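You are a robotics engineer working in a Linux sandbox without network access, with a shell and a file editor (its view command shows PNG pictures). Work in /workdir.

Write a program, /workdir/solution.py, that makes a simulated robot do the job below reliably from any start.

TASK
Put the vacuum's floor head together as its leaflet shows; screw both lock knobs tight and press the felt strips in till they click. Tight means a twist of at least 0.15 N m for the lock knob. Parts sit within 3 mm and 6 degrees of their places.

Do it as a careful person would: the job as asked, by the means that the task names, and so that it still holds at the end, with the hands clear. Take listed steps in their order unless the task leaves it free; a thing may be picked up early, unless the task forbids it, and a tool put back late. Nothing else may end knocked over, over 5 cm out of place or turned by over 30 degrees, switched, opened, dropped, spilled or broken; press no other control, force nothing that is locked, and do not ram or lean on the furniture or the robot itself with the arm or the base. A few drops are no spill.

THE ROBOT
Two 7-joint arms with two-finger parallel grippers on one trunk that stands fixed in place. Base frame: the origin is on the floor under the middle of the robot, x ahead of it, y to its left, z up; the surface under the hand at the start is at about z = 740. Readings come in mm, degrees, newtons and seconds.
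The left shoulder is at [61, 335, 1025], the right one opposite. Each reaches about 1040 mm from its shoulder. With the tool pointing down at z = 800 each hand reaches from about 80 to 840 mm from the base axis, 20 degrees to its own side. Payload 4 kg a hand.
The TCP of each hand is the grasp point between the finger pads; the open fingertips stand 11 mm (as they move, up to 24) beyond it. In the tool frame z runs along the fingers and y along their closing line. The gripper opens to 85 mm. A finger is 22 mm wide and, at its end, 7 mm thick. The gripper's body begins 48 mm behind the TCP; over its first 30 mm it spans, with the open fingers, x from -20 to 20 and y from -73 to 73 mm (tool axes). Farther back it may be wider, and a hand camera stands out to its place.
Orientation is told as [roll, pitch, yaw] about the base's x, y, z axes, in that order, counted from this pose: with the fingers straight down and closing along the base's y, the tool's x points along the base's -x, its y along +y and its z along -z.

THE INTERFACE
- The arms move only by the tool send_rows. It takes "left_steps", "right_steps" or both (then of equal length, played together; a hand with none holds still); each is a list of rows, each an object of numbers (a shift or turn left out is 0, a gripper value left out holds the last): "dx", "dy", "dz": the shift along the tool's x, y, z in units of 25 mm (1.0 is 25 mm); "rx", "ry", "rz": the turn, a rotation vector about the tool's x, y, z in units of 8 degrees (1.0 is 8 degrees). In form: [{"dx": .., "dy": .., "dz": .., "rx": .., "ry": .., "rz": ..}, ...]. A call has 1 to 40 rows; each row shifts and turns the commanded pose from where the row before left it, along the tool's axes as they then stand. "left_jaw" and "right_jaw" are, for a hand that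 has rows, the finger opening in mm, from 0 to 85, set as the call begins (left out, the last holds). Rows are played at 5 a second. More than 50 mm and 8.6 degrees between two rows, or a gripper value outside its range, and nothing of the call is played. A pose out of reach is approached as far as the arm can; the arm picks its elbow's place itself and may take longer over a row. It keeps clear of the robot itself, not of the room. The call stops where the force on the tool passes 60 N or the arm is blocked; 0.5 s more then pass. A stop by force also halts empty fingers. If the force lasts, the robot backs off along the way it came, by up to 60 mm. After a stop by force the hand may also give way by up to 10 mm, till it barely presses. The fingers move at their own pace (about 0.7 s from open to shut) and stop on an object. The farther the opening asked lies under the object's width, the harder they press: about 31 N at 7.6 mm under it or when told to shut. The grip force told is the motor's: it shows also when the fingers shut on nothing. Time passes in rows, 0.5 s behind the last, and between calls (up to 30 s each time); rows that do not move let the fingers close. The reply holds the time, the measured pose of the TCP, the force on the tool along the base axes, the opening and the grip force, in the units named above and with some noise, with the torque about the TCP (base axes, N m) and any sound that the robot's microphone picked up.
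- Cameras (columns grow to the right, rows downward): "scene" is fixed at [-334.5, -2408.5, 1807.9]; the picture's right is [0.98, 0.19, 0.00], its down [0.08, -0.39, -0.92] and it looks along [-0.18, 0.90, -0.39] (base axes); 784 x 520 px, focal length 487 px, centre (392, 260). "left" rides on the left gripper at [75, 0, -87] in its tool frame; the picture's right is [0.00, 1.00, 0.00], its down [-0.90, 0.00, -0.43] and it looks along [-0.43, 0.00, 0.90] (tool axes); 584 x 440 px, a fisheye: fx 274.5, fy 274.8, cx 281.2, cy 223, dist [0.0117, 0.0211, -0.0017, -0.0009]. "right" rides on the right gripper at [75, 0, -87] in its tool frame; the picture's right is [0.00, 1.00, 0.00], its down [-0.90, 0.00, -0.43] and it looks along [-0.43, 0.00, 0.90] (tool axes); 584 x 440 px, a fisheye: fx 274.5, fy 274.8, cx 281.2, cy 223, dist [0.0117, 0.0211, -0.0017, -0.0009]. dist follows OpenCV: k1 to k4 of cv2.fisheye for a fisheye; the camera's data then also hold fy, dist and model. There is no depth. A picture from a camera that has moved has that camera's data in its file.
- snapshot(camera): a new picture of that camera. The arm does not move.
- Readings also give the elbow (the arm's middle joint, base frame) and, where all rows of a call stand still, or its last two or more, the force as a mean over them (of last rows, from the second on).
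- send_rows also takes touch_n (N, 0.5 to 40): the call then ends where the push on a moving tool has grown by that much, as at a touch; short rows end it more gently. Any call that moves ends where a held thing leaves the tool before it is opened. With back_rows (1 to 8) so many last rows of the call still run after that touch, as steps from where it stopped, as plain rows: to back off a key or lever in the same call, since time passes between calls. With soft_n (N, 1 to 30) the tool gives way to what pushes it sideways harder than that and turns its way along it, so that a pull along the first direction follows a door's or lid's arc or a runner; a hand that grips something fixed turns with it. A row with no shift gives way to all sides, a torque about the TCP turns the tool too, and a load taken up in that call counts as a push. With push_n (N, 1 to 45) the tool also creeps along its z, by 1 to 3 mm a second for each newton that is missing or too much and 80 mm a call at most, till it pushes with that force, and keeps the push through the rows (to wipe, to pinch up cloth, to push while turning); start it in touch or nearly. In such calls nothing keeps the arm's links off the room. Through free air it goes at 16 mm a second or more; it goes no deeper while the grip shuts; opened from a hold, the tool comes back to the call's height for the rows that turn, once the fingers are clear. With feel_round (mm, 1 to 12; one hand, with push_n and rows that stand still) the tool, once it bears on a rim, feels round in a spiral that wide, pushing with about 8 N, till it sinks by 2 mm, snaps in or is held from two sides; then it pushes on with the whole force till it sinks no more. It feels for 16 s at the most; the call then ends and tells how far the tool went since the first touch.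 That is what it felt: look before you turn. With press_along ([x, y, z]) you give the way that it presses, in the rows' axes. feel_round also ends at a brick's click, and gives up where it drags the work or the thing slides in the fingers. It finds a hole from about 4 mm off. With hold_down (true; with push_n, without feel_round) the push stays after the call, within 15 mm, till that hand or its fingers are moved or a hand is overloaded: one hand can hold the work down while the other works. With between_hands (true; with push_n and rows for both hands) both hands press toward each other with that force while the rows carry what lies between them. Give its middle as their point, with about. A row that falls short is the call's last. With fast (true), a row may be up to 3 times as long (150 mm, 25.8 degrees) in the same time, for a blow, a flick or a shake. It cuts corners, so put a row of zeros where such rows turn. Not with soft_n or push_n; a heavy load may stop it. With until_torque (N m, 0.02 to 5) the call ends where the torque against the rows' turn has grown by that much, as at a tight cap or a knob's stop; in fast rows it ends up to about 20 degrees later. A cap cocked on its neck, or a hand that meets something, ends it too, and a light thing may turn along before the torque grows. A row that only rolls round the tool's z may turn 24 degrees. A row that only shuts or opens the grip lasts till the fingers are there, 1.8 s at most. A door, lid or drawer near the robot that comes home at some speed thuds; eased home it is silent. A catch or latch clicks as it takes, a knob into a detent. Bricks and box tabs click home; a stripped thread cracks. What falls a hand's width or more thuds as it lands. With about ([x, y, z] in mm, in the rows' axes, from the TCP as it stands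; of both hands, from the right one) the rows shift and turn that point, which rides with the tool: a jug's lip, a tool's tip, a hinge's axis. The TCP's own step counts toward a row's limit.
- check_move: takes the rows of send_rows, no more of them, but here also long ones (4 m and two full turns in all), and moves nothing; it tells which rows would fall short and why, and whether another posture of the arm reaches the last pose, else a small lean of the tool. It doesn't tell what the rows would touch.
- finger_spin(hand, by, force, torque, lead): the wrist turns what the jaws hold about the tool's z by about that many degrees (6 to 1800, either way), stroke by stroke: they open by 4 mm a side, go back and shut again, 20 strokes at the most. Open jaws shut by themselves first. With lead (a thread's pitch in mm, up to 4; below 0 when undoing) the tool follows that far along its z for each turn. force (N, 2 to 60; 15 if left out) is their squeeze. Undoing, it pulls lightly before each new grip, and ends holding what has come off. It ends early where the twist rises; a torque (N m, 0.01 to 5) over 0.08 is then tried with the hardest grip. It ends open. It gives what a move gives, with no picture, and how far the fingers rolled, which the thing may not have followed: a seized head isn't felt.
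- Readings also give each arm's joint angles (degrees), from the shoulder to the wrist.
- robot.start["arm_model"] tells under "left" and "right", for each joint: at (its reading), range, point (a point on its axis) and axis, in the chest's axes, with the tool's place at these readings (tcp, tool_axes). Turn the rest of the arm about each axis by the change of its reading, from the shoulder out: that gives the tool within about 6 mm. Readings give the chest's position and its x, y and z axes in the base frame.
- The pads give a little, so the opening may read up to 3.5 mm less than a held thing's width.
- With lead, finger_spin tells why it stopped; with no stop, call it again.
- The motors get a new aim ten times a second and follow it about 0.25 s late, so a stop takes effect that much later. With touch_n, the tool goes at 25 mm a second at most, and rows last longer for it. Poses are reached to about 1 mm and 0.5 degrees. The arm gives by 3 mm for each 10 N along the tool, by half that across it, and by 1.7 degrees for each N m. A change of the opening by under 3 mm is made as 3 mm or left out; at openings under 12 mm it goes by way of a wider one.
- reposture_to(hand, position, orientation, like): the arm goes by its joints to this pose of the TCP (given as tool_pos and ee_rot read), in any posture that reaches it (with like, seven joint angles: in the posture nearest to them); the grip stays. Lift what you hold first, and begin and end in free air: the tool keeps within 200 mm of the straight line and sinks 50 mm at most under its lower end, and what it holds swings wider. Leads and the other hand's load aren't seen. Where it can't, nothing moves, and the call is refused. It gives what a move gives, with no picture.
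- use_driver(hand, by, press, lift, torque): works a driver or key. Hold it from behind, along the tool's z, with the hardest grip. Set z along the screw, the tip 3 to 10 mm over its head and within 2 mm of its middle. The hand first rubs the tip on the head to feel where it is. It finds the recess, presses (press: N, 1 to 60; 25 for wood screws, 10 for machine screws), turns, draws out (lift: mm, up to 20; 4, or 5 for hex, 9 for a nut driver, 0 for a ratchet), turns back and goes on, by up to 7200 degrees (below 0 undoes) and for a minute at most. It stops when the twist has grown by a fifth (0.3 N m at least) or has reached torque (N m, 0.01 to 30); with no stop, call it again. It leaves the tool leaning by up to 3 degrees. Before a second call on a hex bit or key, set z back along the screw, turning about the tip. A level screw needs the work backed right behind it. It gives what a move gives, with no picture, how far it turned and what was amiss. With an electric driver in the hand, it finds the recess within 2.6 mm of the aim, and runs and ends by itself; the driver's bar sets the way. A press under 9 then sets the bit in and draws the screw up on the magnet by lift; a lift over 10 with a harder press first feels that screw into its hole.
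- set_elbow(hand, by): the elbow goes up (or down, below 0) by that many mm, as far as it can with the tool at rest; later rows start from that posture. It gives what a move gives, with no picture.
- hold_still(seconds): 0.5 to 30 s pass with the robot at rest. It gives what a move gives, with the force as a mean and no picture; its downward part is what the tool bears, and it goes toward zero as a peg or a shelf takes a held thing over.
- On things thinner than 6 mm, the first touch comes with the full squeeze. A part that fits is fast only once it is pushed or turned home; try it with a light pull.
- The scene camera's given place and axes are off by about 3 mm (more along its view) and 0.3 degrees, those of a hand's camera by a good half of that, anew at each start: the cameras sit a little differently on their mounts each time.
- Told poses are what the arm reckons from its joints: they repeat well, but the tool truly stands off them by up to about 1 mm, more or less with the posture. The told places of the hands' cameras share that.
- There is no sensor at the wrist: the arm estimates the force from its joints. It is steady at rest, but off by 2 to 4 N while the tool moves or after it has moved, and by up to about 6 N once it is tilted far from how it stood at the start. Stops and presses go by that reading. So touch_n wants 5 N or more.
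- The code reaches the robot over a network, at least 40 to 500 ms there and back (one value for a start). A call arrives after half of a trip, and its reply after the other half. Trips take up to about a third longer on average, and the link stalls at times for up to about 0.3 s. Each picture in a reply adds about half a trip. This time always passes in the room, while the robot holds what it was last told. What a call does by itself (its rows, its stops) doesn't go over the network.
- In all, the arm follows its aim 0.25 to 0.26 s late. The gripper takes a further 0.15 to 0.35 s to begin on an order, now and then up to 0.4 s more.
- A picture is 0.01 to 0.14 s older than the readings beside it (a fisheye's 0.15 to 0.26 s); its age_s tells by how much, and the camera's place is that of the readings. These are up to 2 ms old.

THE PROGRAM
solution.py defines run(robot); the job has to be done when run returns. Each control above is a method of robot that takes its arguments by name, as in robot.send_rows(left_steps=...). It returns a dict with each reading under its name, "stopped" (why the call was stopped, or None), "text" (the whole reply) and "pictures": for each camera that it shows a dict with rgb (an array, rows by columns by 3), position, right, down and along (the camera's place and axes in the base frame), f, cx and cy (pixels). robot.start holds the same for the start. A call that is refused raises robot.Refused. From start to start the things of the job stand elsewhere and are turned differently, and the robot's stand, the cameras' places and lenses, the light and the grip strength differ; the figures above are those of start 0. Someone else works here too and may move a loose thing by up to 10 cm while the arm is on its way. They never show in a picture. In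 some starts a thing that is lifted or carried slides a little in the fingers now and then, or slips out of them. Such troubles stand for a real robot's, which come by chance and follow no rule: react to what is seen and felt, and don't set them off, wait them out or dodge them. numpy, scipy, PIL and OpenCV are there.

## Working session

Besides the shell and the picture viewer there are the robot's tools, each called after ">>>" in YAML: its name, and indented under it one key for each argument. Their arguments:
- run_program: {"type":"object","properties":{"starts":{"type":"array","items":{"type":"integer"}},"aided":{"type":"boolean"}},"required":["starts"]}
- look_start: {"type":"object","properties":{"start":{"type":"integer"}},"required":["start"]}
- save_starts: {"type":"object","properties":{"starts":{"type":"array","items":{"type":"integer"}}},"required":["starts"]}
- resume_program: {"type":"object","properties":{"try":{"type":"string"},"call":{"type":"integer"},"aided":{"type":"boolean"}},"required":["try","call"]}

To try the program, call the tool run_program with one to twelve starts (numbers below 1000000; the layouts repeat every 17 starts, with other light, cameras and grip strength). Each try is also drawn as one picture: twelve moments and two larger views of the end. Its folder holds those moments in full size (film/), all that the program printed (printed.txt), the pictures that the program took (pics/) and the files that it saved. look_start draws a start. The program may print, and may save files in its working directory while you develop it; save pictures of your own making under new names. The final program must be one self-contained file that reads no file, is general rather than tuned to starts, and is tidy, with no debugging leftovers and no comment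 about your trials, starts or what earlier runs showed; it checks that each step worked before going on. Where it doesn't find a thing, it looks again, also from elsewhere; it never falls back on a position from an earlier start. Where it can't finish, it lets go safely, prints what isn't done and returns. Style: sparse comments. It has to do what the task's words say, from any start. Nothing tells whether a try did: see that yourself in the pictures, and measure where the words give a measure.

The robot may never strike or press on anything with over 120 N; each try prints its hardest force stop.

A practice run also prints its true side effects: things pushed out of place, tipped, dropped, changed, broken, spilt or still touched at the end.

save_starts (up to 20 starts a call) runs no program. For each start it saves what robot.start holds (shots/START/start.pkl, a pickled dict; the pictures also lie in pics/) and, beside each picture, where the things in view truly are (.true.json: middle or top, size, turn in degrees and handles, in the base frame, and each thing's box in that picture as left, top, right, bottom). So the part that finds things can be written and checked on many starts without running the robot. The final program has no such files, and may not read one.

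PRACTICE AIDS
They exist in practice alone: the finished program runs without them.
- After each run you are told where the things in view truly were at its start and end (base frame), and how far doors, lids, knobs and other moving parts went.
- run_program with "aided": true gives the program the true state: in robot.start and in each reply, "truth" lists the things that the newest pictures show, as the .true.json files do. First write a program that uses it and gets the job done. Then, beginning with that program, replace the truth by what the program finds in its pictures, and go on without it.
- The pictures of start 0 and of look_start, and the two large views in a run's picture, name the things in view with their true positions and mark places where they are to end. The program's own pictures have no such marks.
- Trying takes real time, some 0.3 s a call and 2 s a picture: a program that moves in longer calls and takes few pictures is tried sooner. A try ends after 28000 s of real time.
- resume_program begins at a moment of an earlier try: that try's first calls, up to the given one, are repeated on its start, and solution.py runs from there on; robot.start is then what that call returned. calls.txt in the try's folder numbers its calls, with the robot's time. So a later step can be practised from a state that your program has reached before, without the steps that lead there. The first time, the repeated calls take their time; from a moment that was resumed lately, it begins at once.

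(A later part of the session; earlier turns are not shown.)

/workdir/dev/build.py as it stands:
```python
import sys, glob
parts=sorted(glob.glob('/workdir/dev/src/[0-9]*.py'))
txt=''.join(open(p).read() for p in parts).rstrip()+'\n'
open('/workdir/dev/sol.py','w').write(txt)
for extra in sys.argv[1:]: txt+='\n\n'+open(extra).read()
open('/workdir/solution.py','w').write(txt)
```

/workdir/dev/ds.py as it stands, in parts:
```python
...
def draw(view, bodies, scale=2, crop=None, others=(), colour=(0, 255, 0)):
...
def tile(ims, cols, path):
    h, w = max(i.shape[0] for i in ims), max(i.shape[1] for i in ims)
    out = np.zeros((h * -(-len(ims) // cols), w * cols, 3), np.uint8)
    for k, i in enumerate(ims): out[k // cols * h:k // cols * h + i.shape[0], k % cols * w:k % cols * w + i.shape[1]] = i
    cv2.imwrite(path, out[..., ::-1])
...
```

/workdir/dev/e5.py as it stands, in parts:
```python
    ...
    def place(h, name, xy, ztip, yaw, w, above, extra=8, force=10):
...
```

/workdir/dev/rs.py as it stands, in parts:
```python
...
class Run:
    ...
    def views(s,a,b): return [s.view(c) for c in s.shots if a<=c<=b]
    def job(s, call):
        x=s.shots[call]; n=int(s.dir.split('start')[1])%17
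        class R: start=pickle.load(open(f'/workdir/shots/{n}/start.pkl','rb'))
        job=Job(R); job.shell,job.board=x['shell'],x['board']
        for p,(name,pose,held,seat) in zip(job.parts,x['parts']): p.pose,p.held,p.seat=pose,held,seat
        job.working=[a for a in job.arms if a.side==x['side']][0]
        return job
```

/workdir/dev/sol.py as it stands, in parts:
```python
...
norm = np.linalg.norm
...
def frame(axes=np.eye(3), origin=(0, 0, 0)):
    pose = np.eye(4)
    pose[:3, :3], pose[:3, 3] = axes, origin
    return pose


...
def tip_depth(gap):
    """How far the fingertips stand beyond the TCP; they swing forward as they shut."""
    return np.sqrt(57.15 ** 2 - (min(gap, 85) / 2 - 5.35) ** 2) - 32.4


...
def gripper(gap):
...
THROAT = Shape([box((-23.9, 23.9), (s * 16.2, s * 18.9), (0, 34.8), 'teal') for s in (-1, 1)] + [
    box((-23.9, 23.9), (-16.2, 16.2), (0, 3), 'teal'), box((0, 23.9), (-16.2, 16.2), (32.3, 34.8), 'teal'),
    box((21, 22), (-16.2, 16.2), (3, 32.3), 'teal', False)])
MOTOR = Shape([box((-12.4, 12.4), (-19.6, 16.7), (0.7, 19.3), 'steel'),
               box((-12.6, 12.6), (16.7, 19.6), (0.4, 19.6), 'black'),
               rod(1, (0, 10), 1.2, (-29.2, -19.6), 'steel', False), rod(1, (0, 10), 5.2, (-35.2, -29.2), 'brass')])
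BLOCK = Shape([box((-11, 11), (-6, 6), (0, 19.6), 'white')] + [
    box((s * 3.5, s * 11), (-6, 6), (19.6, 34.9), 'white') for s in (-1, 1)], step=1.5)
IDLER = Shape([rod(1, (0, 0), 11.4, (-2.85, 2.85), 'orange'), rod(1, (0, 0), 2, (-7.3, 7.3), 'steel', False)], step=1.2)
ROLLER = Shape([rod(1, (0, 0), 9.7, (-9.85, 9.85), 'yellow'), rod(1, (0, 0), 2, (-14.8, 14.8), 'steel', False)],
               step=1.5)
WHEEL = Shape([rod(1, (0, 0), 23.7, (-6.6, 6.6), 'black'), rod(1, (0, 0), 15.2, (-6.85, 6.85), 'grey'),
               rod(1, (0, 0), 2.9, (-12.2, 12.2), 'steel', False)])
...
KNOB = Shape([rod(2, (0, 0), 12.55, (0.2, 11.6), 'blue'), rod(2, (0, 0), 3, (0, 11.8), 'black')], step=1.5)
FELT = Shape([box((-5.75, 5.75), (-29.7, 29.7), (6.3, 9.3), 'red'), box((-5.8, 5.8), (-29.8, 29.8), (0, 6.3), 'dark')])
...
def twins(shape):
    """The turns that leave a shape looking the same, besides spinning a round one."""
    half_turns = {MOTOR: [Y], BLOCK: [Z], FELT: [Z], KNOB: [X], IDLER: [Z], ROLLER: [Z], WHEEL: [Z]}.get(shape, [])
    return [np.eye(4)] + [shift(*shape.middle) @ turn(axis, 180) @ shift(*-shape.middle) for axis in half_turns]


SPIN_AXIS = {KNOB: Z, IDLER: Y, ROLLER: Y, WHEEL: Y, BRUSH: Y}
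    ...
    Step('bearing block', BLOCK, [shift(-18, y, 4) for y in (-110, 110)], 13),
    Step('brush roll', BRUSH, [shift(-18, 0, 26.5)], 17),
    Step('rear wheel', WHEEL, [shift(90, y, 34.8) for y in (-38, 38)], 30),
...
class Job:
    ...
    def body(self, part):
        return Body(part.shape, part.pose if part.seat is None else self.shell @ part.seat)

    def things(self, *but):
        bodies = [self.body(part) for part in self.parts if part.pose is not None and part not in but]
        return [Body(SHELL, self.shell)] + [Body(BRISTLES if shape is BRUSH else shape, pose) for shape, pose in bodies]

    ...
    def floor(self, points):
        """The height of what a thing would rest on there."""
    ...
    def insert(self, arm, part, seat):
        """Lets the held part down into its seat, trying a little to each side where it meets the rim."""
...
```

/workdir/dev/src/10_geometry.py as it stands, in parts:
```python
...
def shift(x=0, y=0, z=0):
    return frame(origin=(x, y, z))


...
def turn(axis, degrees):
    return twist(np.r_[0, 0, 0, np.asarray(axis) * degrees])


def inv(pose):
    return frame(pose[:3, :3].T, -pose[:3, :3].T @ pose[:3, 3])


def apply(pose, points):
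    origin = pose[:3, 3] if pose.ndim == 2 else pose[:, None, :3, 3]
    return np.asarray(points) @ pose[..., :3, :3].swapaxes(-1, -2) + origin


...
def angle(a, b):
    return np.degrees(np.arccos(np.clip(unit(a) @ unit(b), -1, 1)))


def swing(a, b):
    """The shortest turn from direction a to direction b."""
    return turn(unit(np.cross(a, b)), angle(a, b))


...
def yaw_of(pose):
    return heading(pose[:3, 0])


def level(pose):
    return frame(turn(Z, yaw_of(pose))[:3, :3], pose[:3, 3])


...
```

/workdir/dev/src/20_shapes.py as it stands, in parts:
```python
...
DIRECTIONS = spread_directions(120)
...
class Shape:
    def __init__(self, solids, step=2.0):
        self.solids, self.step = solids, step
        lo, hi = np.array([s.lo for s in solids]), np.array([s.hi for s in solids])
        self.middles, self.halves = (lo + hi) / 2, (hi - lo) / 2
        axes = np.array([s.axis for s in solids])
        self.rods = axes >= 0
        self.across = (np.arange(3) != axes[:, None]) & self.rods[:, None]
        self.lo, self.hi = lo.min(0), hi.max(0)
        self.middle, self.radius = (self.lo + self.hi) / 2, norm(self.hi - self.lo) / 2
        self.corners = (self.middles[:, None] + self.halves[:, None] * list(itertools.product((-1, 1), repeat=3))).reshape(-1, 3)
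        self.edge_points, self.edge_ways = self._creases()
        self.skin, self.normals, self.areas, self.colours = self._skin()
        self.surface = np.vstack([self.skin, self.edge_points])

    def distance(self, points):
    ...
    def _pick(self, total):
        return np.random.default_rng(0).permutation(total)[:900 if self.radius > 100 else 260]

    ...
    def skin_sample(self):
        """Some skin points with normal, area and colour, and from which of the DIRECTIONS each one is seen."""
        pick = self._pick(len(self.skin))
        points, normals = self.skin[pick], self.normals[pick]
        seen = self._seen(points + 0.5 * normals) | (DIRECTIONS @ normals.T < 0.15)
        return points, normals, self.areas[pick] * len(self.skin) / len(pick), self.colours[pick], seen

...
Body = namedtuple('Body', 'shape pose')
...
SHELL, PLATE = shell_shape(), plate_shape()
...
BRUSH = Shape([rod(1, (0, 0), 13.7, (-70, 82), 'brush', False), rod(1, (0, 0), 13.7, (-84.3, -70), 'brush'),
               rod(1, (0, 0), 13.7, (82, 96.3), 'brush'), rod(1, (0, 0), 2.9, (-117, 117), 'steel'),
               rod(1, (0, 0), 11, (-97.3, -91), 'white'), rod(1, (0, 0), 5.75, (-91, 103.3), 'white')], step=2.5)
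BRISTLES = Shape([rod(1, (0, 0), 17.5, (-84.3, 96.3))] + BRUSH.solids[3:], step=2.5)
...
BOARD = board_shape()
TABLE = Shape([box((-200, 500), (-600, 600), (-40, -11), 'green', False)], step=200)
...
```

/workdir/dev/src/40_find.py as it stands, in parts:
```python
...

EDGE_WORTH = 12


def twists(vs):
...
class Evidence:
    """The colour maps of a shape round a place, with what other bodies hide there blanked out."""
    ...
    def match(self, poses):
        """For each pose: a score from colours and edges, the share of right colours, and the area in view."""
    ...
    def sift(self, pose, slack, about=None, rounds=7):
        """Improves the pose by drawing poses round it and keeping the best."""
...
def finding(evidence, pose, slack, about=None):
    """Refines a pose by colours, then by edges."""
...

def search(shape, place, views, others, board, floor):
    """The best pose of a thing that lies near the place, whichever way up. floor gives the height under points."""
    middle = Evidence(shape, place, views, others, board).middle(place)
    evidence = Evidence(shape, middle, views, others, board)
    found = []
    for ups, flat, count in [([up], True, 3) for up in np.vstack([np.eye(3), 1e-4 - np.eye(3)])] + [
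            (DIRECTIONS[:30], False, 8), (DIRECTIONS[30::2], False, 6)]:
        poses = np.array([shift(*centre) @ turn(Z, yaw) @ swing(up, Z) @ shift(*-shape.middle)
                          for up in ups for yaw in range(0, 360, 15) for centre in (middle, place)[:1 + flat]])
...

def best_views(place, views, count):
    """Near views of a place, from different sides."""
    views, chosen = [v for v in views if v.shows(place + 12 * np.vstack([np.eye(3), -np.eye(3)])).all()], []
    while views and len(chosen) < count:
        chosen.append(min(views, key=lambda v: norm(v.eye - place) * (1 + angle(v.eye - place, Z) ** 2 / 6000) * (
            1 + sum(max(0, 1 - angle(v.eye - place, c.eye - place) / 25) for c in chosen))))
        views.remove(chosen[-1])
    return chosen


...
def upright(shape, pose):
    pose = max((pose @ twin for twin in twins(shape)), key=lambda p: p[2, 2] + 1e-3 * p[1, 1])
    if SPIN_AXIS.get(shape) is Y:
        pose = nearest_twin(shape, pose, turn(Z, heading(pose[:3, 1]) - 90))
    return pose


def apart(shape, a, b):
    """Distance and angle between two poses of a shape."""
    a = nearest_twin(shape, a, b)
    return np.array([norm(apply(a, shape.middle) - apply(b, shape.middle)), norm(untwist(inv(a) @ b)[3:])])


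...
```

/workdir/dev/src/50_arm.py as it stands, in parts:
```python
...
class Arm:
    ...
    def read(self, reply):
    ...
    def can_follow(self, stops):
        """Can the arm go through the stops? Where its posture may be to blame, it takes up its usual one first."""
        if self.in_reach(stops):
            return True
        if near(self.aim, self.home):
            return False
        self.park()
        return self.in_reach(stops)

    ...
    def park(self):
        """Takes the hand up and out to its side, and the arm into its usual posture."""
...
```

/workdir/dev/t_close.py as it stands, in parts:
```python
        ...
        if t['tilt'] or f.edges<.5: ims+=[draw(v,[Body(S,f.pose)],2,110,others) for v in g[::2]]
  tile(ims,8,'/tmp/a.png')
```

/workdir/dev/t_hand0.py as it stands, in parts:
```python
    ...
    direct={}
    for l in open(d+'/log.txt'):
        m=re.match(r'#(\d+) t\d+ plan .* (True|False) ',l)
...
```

```bash
cd /workdir/dev; python3 - <<'E'
import re
s=open('src/50_arm.py').read()
s=re.sub(r'\bnear\(', 'close_to(', s)
s=s.replace('''        if close_to(self.aim, self.home):
            return False
        self.park()
''','''        if close_to(self.aim, self.home) or (self.squeeze > 5 and self.gap > 3):
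            return False
        self.park()
''').replace('''"""Can the arm go through the stops? Where its posture may be to blame, it takes up its usual one first."""''','''"""Can the arm go through the stops? If not from here, an empty hand tries from its usual posture."""''')
open('src/50_arm.py','w').write(s)

s=open('src/40_find.py').read()
a,b=s.index('def search(shape'),s.index('def best_views')
s=s[:a]+'''def distinct(shape, poses, scores, count):
    """The best few poses that are unlike each other."""
    chosen = []
    for k in np.argsort(-scores):
        if all(np.hypot(*apart(shape, poses[k], other) * (4, 1)) > 28 for other in chosen):
            chosen.append(poses[k])
            if len(chosen) == count:
                break
    return chosen


def small_findings(shape, place, views, others, board, floor):
    """Poses of a small thing near the place, flat on each of its sides or tilted any way."""
    middle = Evidence(shape, place, views, others, board).middle(place)
    evidence, found = Evidence(shape, middle, views, others, board), []
    for ups, flat, count in [([up], True, 3) for up in FACES] + [(DIRECTIONS[:30], False, 8), (DIRECTIONS[30::2], False, 6)]:
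        poses = np.array([shift(*centre) @ turn(Z, yaw) @ swing(up, Z) @ shift(*-shape.middle)
                          for up in ups for yaw in range(0, 360, 15) for centre in (middle, place)[:1 + flat]])
        if flat:
            poses[:, 2, 3] += floor(place) - apply(poses, shape.skin)[:, :, 2].min(1)
        slack = (4, 4, 0.6, 0.3, 0.3, 10) if flat else (4, 4, 4, 12, 12, 12)
        found += [finding(evidence, pose, slack) for pose in distinct(shape, poses, evidence.match(poses)[0], count)]
    return evidence, found


def large_findings(shape, place, views, others, board, floor):
    """Poses of a large thing that lies roughly level, with its middle up to a hand's width from the place."""
    evidence = Evidence(shape, np.r_[place[:2], board[2, 3] + 30], views, others, board, reach=120)
    turns = np.array([turn(Z, yaw) @ shift(*-shape.middle) for yaw in range(0, 360, 12)])
    poses = np.concatenate([shift(place[0] + x, place[1] + y, board[2, 3] + z) @ turns for x, y, z in itertools.product(
        range(-108, 109, 24), range(-108, 109, 24), (15, 45))])
    rough = [evidence.sift(pose, (14, 14, 12, 7, 7, 6), rounds=10)
             for pose in distinct(shape, poses, evidence.match(poses)[0], 6)]
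    if shape is BRUSH:
        rough += [pose @ shift(y=6) @ turn(Z, 180) @ shift(y=-6) for pose in rough]
    return evidence, [finding(evidence, pose, (4, 4, 4, 2.5, 2.5, 2)) for pose in rough]


def search(shape, place, views, others, board, floor):
    """The best pose of a thing that lies near the place. floor gives the height under points."""
    evidence, found = (large_findings if shape.large else small_findings)(shape, place, views, others, board, floor)
    most = max(max(f.score for f in found), 1)
    supports = others + [Body(BOARD, board), Body(TABLE, board)]

    def merit(f):
        skin = apply(f.pose, (BRISTLES if shape is BRUSH else shape).skin_sample[0])
        afloat = abs(min(support.distance(apply(inv(pose), skin)).min() for support, pose in supports))
        return (0.7 * f.score / most + 1.2 * f.edges + 0.04 * (abs(f.pose[2, :3]).max() > 0.9995)
                + 0.08 * (upright(shape, f.pose)[2, 2] > 0.55) - 0.02 * min(max(afloat - 2, 0), 8))

    return refine(evidence, max(found, key=merit).pose)


def top_side(pose):
    """The axis of a pose that points most upward."""
    return max(FACES, key=lambda way: pose[2, :3] @ way)


def refine(evidence, pose):
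    """Fits a thing anew near a known pose; what is nearly level is taken to lie level."""
    shape = evidence.shape
    pose = upright(shape, pose)
    up = pose[:3, :3] @ top_side(pose)
    if angle(up, Z) < (1.5 if shape.large else 7):
        middle = shift(*apply(pose, shape.middle))
        found = finding(evidence, middle @ swing(up, Z) @ inv(middle) @ pose, (2, 2, 0.5, 0.2, 0.2, 4))
    else:
        found = finding(evidence, pose, (2, 2, 2, *[2 if shape.large else 5] * 3))
    return found._replace(pose=upright(shape, found.pose))


'''+s[b:]
s=s.replace('''EDGE_WORTH = 12
''','''EDGE_WORTH = 12
FACES = np.vstack([np.eye(3), 1e-4 - np.eye(3)])
''')
open('src/40_find.py','w').write(s)
s=open('src/20_shapes.py').read()
s=s.replace('''        self.corners = (''','''        self.large = self.radius > 100
        self.corners = (''').replace("[:900 if self.radius > 100 else 260]","[:900 if self.large else 260]")
open('src/20_shapes.py','w').write(s)
E
python3 build.py; cat > t_big.py <<'E'
from rs import *
import re
def report(tag,part,f,v):
    c=apply(f.pose,CEN.get(part.shape,part.shape.middle)); ts=[t for t in v.shot['truth'] if t['name']==part.name]
    print('  ',tag,'err',c-ts[0]['centre'] if ts else None,'yaw %.1f tilt %.1f/%s'%(yaw_of(f.pose),angle(f.pose[:3,2],Z),ts and ts[0]['tilt']),np.array(f[1:]))
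CEN={SHELL:(41,0,27),PLATE:(27,0,6),BRUSH:(0,0,0)}
ims=[]
for run,a,b,shape in (('014_start60',260,266,BRUSH),('014_start60',365,373,BRUSH),('014_start57',322,330,BRUSH),('014_start57',690,710,PLATE),('014_start66',0,0,BRUSH),('014_start56',0,0,PLATE)):
    r=Run(run)
    if not a:
        b=[int(l.split()[0][1:]) for l in open(r.dir+'/log.txt') if 'refined '+('brush roll' if shape is BRUSH else 'sole') in l][0]; a=b-5
    vs=r.views(a,b); job=r.job(vs[-1].shot['call']); part=[p for p in job.parts if p.shape is shape][0]
    print(run,[v.shot['call'] for v in vs])
    t=[t for v in vs for t in v.shot['truth'] if t['name']==part.name][0]
    if part.pose is not None: report('refine',part,refine(job.evidence(part,part.pose,vs),part.pose),vs[0])
    for off in ((0,0,0),(50,-70,0)):
        t0=time.time(); f=search(shape,np.array(t['centre'])+off,vs,job.things(part),job.board,job.floor); report('search %.0fs'%(time.time()-t0),part,f,vs[0])
    ims.append(draw(vs[0],[Body(shape,f.pose)],1))
tile(ims,3,'/tmp/a.png')
E
python3 t_big.py
```

```text
014_start60 [260, 263, 266]
   refine err [-0.06 -0.75 -0.09] yaw 0.2 tilt 0.0/15 [    0.86     0.68 30554.25]
   search 5s err [-0.01 -0.8  -0.29] yaw 0.2 tilt 0.0/15 [    0.86     0.69 30546.41]
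   search 5s err [-0.02 -0.8  -0.3 ] yaw 0.2 tilt 0.0/15 [    0.86     0.69 28590.82]
014_start60 [367, 370, 373]
   refine err [ -0.21 -13.43   3.26] yaw 1.0 tilt 0.1/13 [    0.72     0.31 23025.51]
   search 5s err [-0.05 -0.88  0.54] yaw -179.6 tilt 6.6/13 [    0.88     0.69 28985.93]
   search 5s err [-0.05 -0.91  0.54] yaw -179.6 tilt 6.6/13 [    0.88     0.69 27295.1 ]
014_start57 [324, 327, 330]
   refine err [ 1.36  0.35 -1.03] yaw 0.2 tilt 0.0/15 [    0.86     0.61 31490.54]
   search 5s err [ 1.36  0.34 -1.06] yaw 0.2 tilt 0.0/15 [    0.86     0.61 31608.22]
   search 5s err [ 1.36  0.35 -1.07] yaw 0.2 tilt 0.0/15 [    0.86     0.61 29645.94]
014_start57 [694, 697]
   search 5s err [ 0.93  0.16 -0.15] yaw 0.8 tilt 0.1/0 [    0.89     0.85 61911.45]
   search 5s err [ 0.93  0.16 -0.15] yaw 0.8 tilt 0.1/0 [    0.89     0.85 60564.22]
014_start66 [322, 325]
   refine err [-0.7   0.15 -0.19] yaw -0.1 tilt 0.0/15 [    0.87     0.69 22483.45]
   search 3s err [-0.86  0.12 -0.42] yaw 0.0 tilt 0.0/15 [    0.87     0.7  22626.13]
   search 3s err [-0.85  0.13 -0.42] yaw 0.0 tilt 0.0/15 [    0.87     0.7  20270.81]
014_start56 [484, 487]
   refine err [0.29 0.17 0.98] yaw -0.1 tilt 0.2/0 [     0.81      0.79 121511.99]
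   search 5s err [0.29 0.17 0.99] yaw -0.1 tilt 0.2/0 [     0.81      0.79 121714.58]
   search 5s err [0.29 0.17 0.99] yaw -0.1 tilt 0.2/0 [     0.84      0.79 114561.52]
```

View /tmp/a.png

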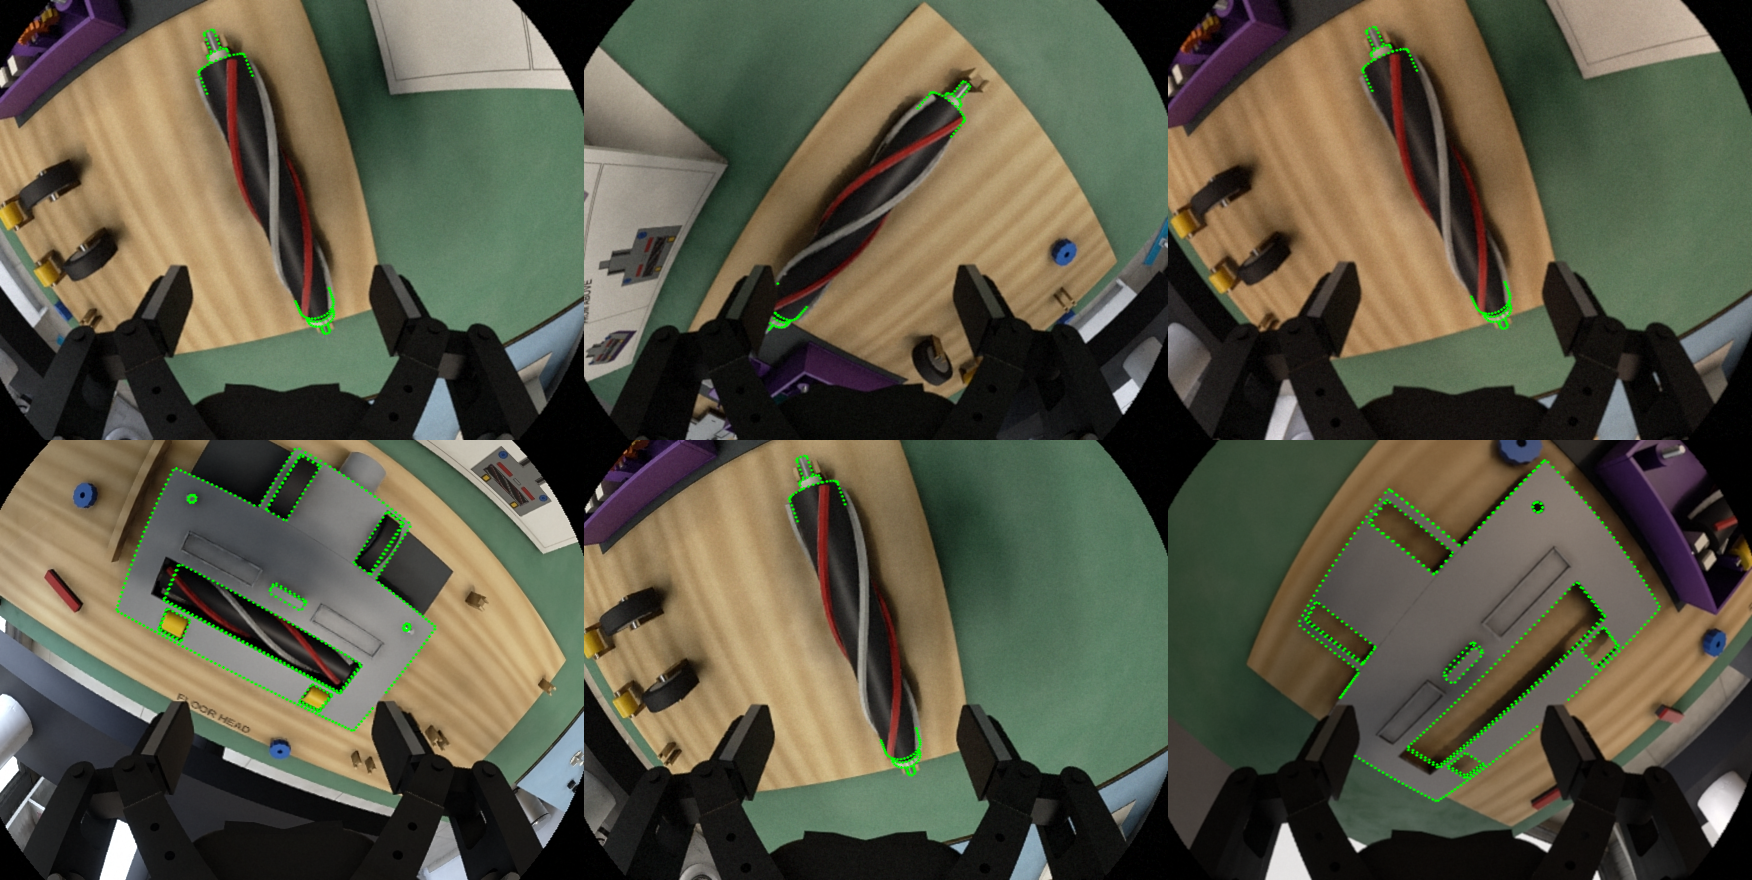

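```bash
cd /workdir/dev; cat > src/60_grips.py <<'E'
# Grips

Grip = namedtuple('Grip', 'axis width point depth cost feel', defaults=[0])
GRIPS = {
    THROAT: [Grip(Y, 37.8, (10, 0, 22), 5, 0), Grip(Z, 34.8, (12, 0, 17.4), 5, 0.5)],
    MOTOR: [Grip(X, 25.4, (0, 0, 11), 3, 0), Grip(Z, 19.6, (0, 0, 10), 4, 0.5)],
    BLOCK: [Grip(X, 22, (0, y, 31), 3.5, 0) for y in (-2.5, -0.5, 0.5, 2.5)] + [
        Grip(X, 22, (0, 0, 21), 3, 0.2), Grip(Y, 12, (0, 0, 21), 5, 0.2)],
    IDLER: [Grip(Y, 5.8, (-6, 0, 0), -4.8, 0, 1.2), Grip(X, 23.5, (0, 0, 0), 3, 0.5)],
    BRUSH: [Grip(X, 34, (0, 0, 0), 7, 0)],
    WHEEL: [Grip(Y, 13.8, (0, 0, 0), -8, 0), Grip(X, 47.6, (0, 0, 0), 4, 0.5)],
    ROLLER: [Grip(Y, 19.8, (0, 0, 0), -4.5, 0, 1.6), Grip(X, 19.6, (0, 0, 0), 4, 0.5)],
    PLATE: [Grip(X, 7.6, (17, 0, 9), 4, 0)],
    KNOB: [Grip(X, 25.4, (0, 0, 6.5), 4, 0)],
    FELT: [Grip(X, 11.7, (0, 0, 6), 3, 0), Grip(Y, 59.7, (0, 0, 4.7), 3, 0.5), Grip(Z, 9.5, (0, 0, 4.7), 3, 0.5)],
}
SPARE_GRIPS = {
    THROAT: [Grip(X, 47.8, (0, 0, 17.4), 5, 0.5), Grip(Y, 2.7, (-10, 17.55, 22), 3, 1),
             Grip(Y, 2.7, (-10, -17.55, 22), 3, 1), Grip(Z, 3, (-12, 0, 1.5), 3, 1)],
    MOTOR: [Grip(Y, 54.8, (0, -7.8, 10), 4, 1)],
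    BLOCK: [Grip(Z, 34.9, (0, 0, 17.5), 3, 0.5), Grip(X, 22, (0, 0, 12), 3, 0.2), Grip(Y, 12, (0, 0, 12), 5, 0.2)],
    IDLER: [Grip(Y, 14.6, (0, 0, 0), 4, 0.5)],
    WHEEL: [Grip(Y, 24.4, (0, 0, 0), 4, 0.5)],
    ROLLER: [Grip(Y, 29.6, (0, 0, 0), 4, 0.5)],
    KNOB: [Grip(Z, 11.6, (0, 0, 5.9), 3, 0.5)],
}
LEANS = [0, 5, -5, 10, -10, 16, -16, 23, -23] + list(range(30, 331, 15))
Hold = namedtuple('Hold', 'tool width cost feel')
Plan = namedtuple('Plan', 'arm hold opening pick target')


@lru_cache(maxsize=None)
def holds(shape, spare=False):
    """The ways to hold a shape, as poses of the tool in its frame. Spare ones also take it off-centre or barely."""
    grips, leans, shorts, asides = GRIPS[shape], LEANS, (0, 1.5, 3, 4.5, 6), (0,)
    if spare:
        grips = [grip for grip in grips + SPARE_GRIPS.get(shape, []) if shape is not BLOCK or grip.point[2] < 30]
        leans, shorts, asides = range(0, 360, 15), (0, 2.5, 5, 8, 12, 17), (0, 6, -6, 12, -12, 19, -19)
    found = []
    for grip, lean, short, aside in itertools.product(grips, leans, shorts, asides):
        if lean and grip.axis is SPIN_AXIS.get(shape):
            continue
        along = apply(turn(grip.axis, lean), X if grip.axis is Z else -Z)
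        across, tip = np.cross(grip.axis, along), tip_depth(grip.width)
        tool = frame(np.c_[across, grip.axis, along], grip.point + (grip.depth - short - tip) * along + aside * across)
        skin = apply(inv(tool), shape.skin)
        pressed = ((abs(skin[:, 0]) < 11) & (skin[:, 2] < tip) & (abs(shape.normals @ grip.axis) > 0.85)
                   & (abs(abs(skin[:, 1]) - grip.width / 2) < (5 if shape is BRUSH else 1.5)))
        area = min(shape.areas[pressed & (side * skin[:, 1] > 0)].sum() for side in (-1, 1))
        if area > (9 if spare else 25) and gripper(round(grip.width + 3)).distance(
                apply(inv(tool), shape.surface)).min() > 0.8:
            cost = grip.cost + 0.12 * short + 0.04 * abs(aside) + 20 / area
            found += [Hold(tool @ turn(Z, flip), grip.width, cost, grip.feel * (not spare)) for flip in (0, 180)]
    return found


def variants(shape, pose):
    """The poses in which a shape looks the same as in this one, and a small cost for each."""
    spins = range(0, 360, 15) if shape in SPIN_AXIS else [0]
    options = [(pose @ twin @ turn(SPIN_AXIS.get(shape, Z), spin), (k > 0) + (spin > 0))
               for k, twin in enumerate(twins(shape)[:1 if shape is MOTOR else 2]) for spin in spins]
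    return np.array([p for p, _ in options]), np.array([c for _, c in options]) * (0.6 if SPIN_AXIS.get(shape) is Y else 0)


def tilt(tools):
    return angle(tools[..., :3, 2], -Z)


def clearance(tool, gap, bodies):
    """How near the hand comes to any of the bodies, in mm, up to 10."""
    hand, least = gripper(round(gap)), 10
    for shape, pose in bodies:
        relative = inv(tool) @ pose
        if least > 0 and hand.distance(apply(relative, [shape.middle]))[0] < shape.radius + least:
            points = apply(relative, shape.surface)
            points = points[((points > hand.lo - least) & (points < hand.hi + least)).all(1)]
            least = min(least, shape.distance(apply(inv(relative), hand.corners)).min(),
                        hand.distance(points).min(initial=10))
    return least


def crowding(room):
    return np.inf if room < 0.6 else 1.5 / room


def best_opening(tool, hold, body, others):
    """The cost and the width of the opening with which the fingers best come down round a thing."""
    best = np.inf, 0
    for extra in (6,) if hold.feel else (3.5, 6, 10, 16, 24):
        opening = min(hold.width + extra, 85)
        room = clearance(tool, opening, others)
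        if room < 0.6:
            break
        best = min(best, (crowding(min(room, clearance(tool, opening, [body]) + 1)) + 0.4 * (extra < 6), opening))
    return best


def best_plan(arm_costs, body, ways, targets, target_costs, others, shunned, steepest, skews=(0,)):
    """The best of the ways to hold a thing, to take it and set it down at one of the targets; or None.

    shunned lists arms, poses of their tools and what it costs to come near these again.
    """
    sources, source_costs = variants(body.shape, body.pose)

    def ranked(arm, tools, costs):
        strain, steep = arm.strain(tools), tilt(tools)
        costs = costs + 1.5 * strain ** 2 + steep / 25 + (steep / 40) ** 2 + sum(
            cost * ((tools[:, :3, :3] * pose[:3, :3]).sum((1, 2)) > 2.9) * (norm((tools - pose)[:, :3, 3], axis=1) < 40)
            for who, pose, cost in shunned if who is arm)
        return [(costs[k], tools[k], k) for k in np.argsort(costs) if strain[k] < 1 and steep[k] < steepest][:5]

    options = []
    for hold in ways:
        tip = shift(z=tip_depth(hold.width) - 5)
        picks = np.concatenate([sources @ hold.tool @ tip @ turn(X, skew) @ inv(tip) for skew in skews])
        pick_costs = np.concatenate([source_costs + (skew / 12) ** 2 for skew in skews])
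        if tilt(picks).min() < steepest and tilt(targets @ hold.tool).min() < steepest:
            for arm, arm_cost in arm_costs.items():
                ends = ranked(arm, picks, pick_costs + arm_cost), ranked(arm, targets @ hold.tool, target_costs)
                if all(ends):
                    options.append((hold.cost + ends[0][0][0] + ends[1][0][0], arm, hold, *ends))
    best, least, openings = None, np.inf, {}

    def pick_option(hold, cost, tool, k):
        if (id(hold), k) not in openings:
            openings[id(hold), k] = best_opening(tool, hold, body, others)
        return cost + openings[id(hold), k][0], openings[id(hold), k][1], tool

    for bound, arm, hold, picks, places in sorted(options, key=lambda option: option[0]):
        if bound + 0.6 > least:
            break
        pick_cost, opening, pick = min((pick_option(hold, *pick) for pick in picks), key=lambda option: option[0])
        if hold.cost + pick_cost + places[0][0] < least:
            place_cost, k = min((cost + crowding(clearance(tool, hold.width + 4, others)), k) for cost, tool, k in places)
            if hold.cost + pick_cost + place_cost < least:
                best, least = Plan(arm, hold, opening, pick, targets[k]), hold.cost + pick_cost + place_cost
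    return best


E
python3 build.py; python3 - <<'E'
import sys,time; sys.path.insert(0,'/workdir/dev')
import sol, sol_v1
for n in 'THROAT MOTOR BLOCK IDLER BRUSH WHEEL ROLLER PLATE KNOB FELT'.split():
    t=time.time(); a=len(sol.holds(getattr(sol,n))); t1=time.time(); b=len(sol.holds(getattr(sol,n),True)); print(n,len(sol_v1.holds(getattr(sol_v1,n))),a,b,'%.1f %.1f'%(t1-t,time.time()-t1))
E
```

```text
THROAT 600 600 6730 0.7 12.2
MOTOR 600 600 4460 0.3 2.3
BLOCK 1688 1688 7386 0.8 4.1
IDLER 182 182 632 0.1 0.3
BRUSH 232 232 1180 0.2 1.5
WHEEL 310 310 1112 0.1 0.7
ROLLER 304 304 1158 0.1 0.4
PLATE 68 68 142 0.4 2.1
KNOB 300 300 952 0.1 0.4
FELT 850 850 3498 0.2 1.2
```

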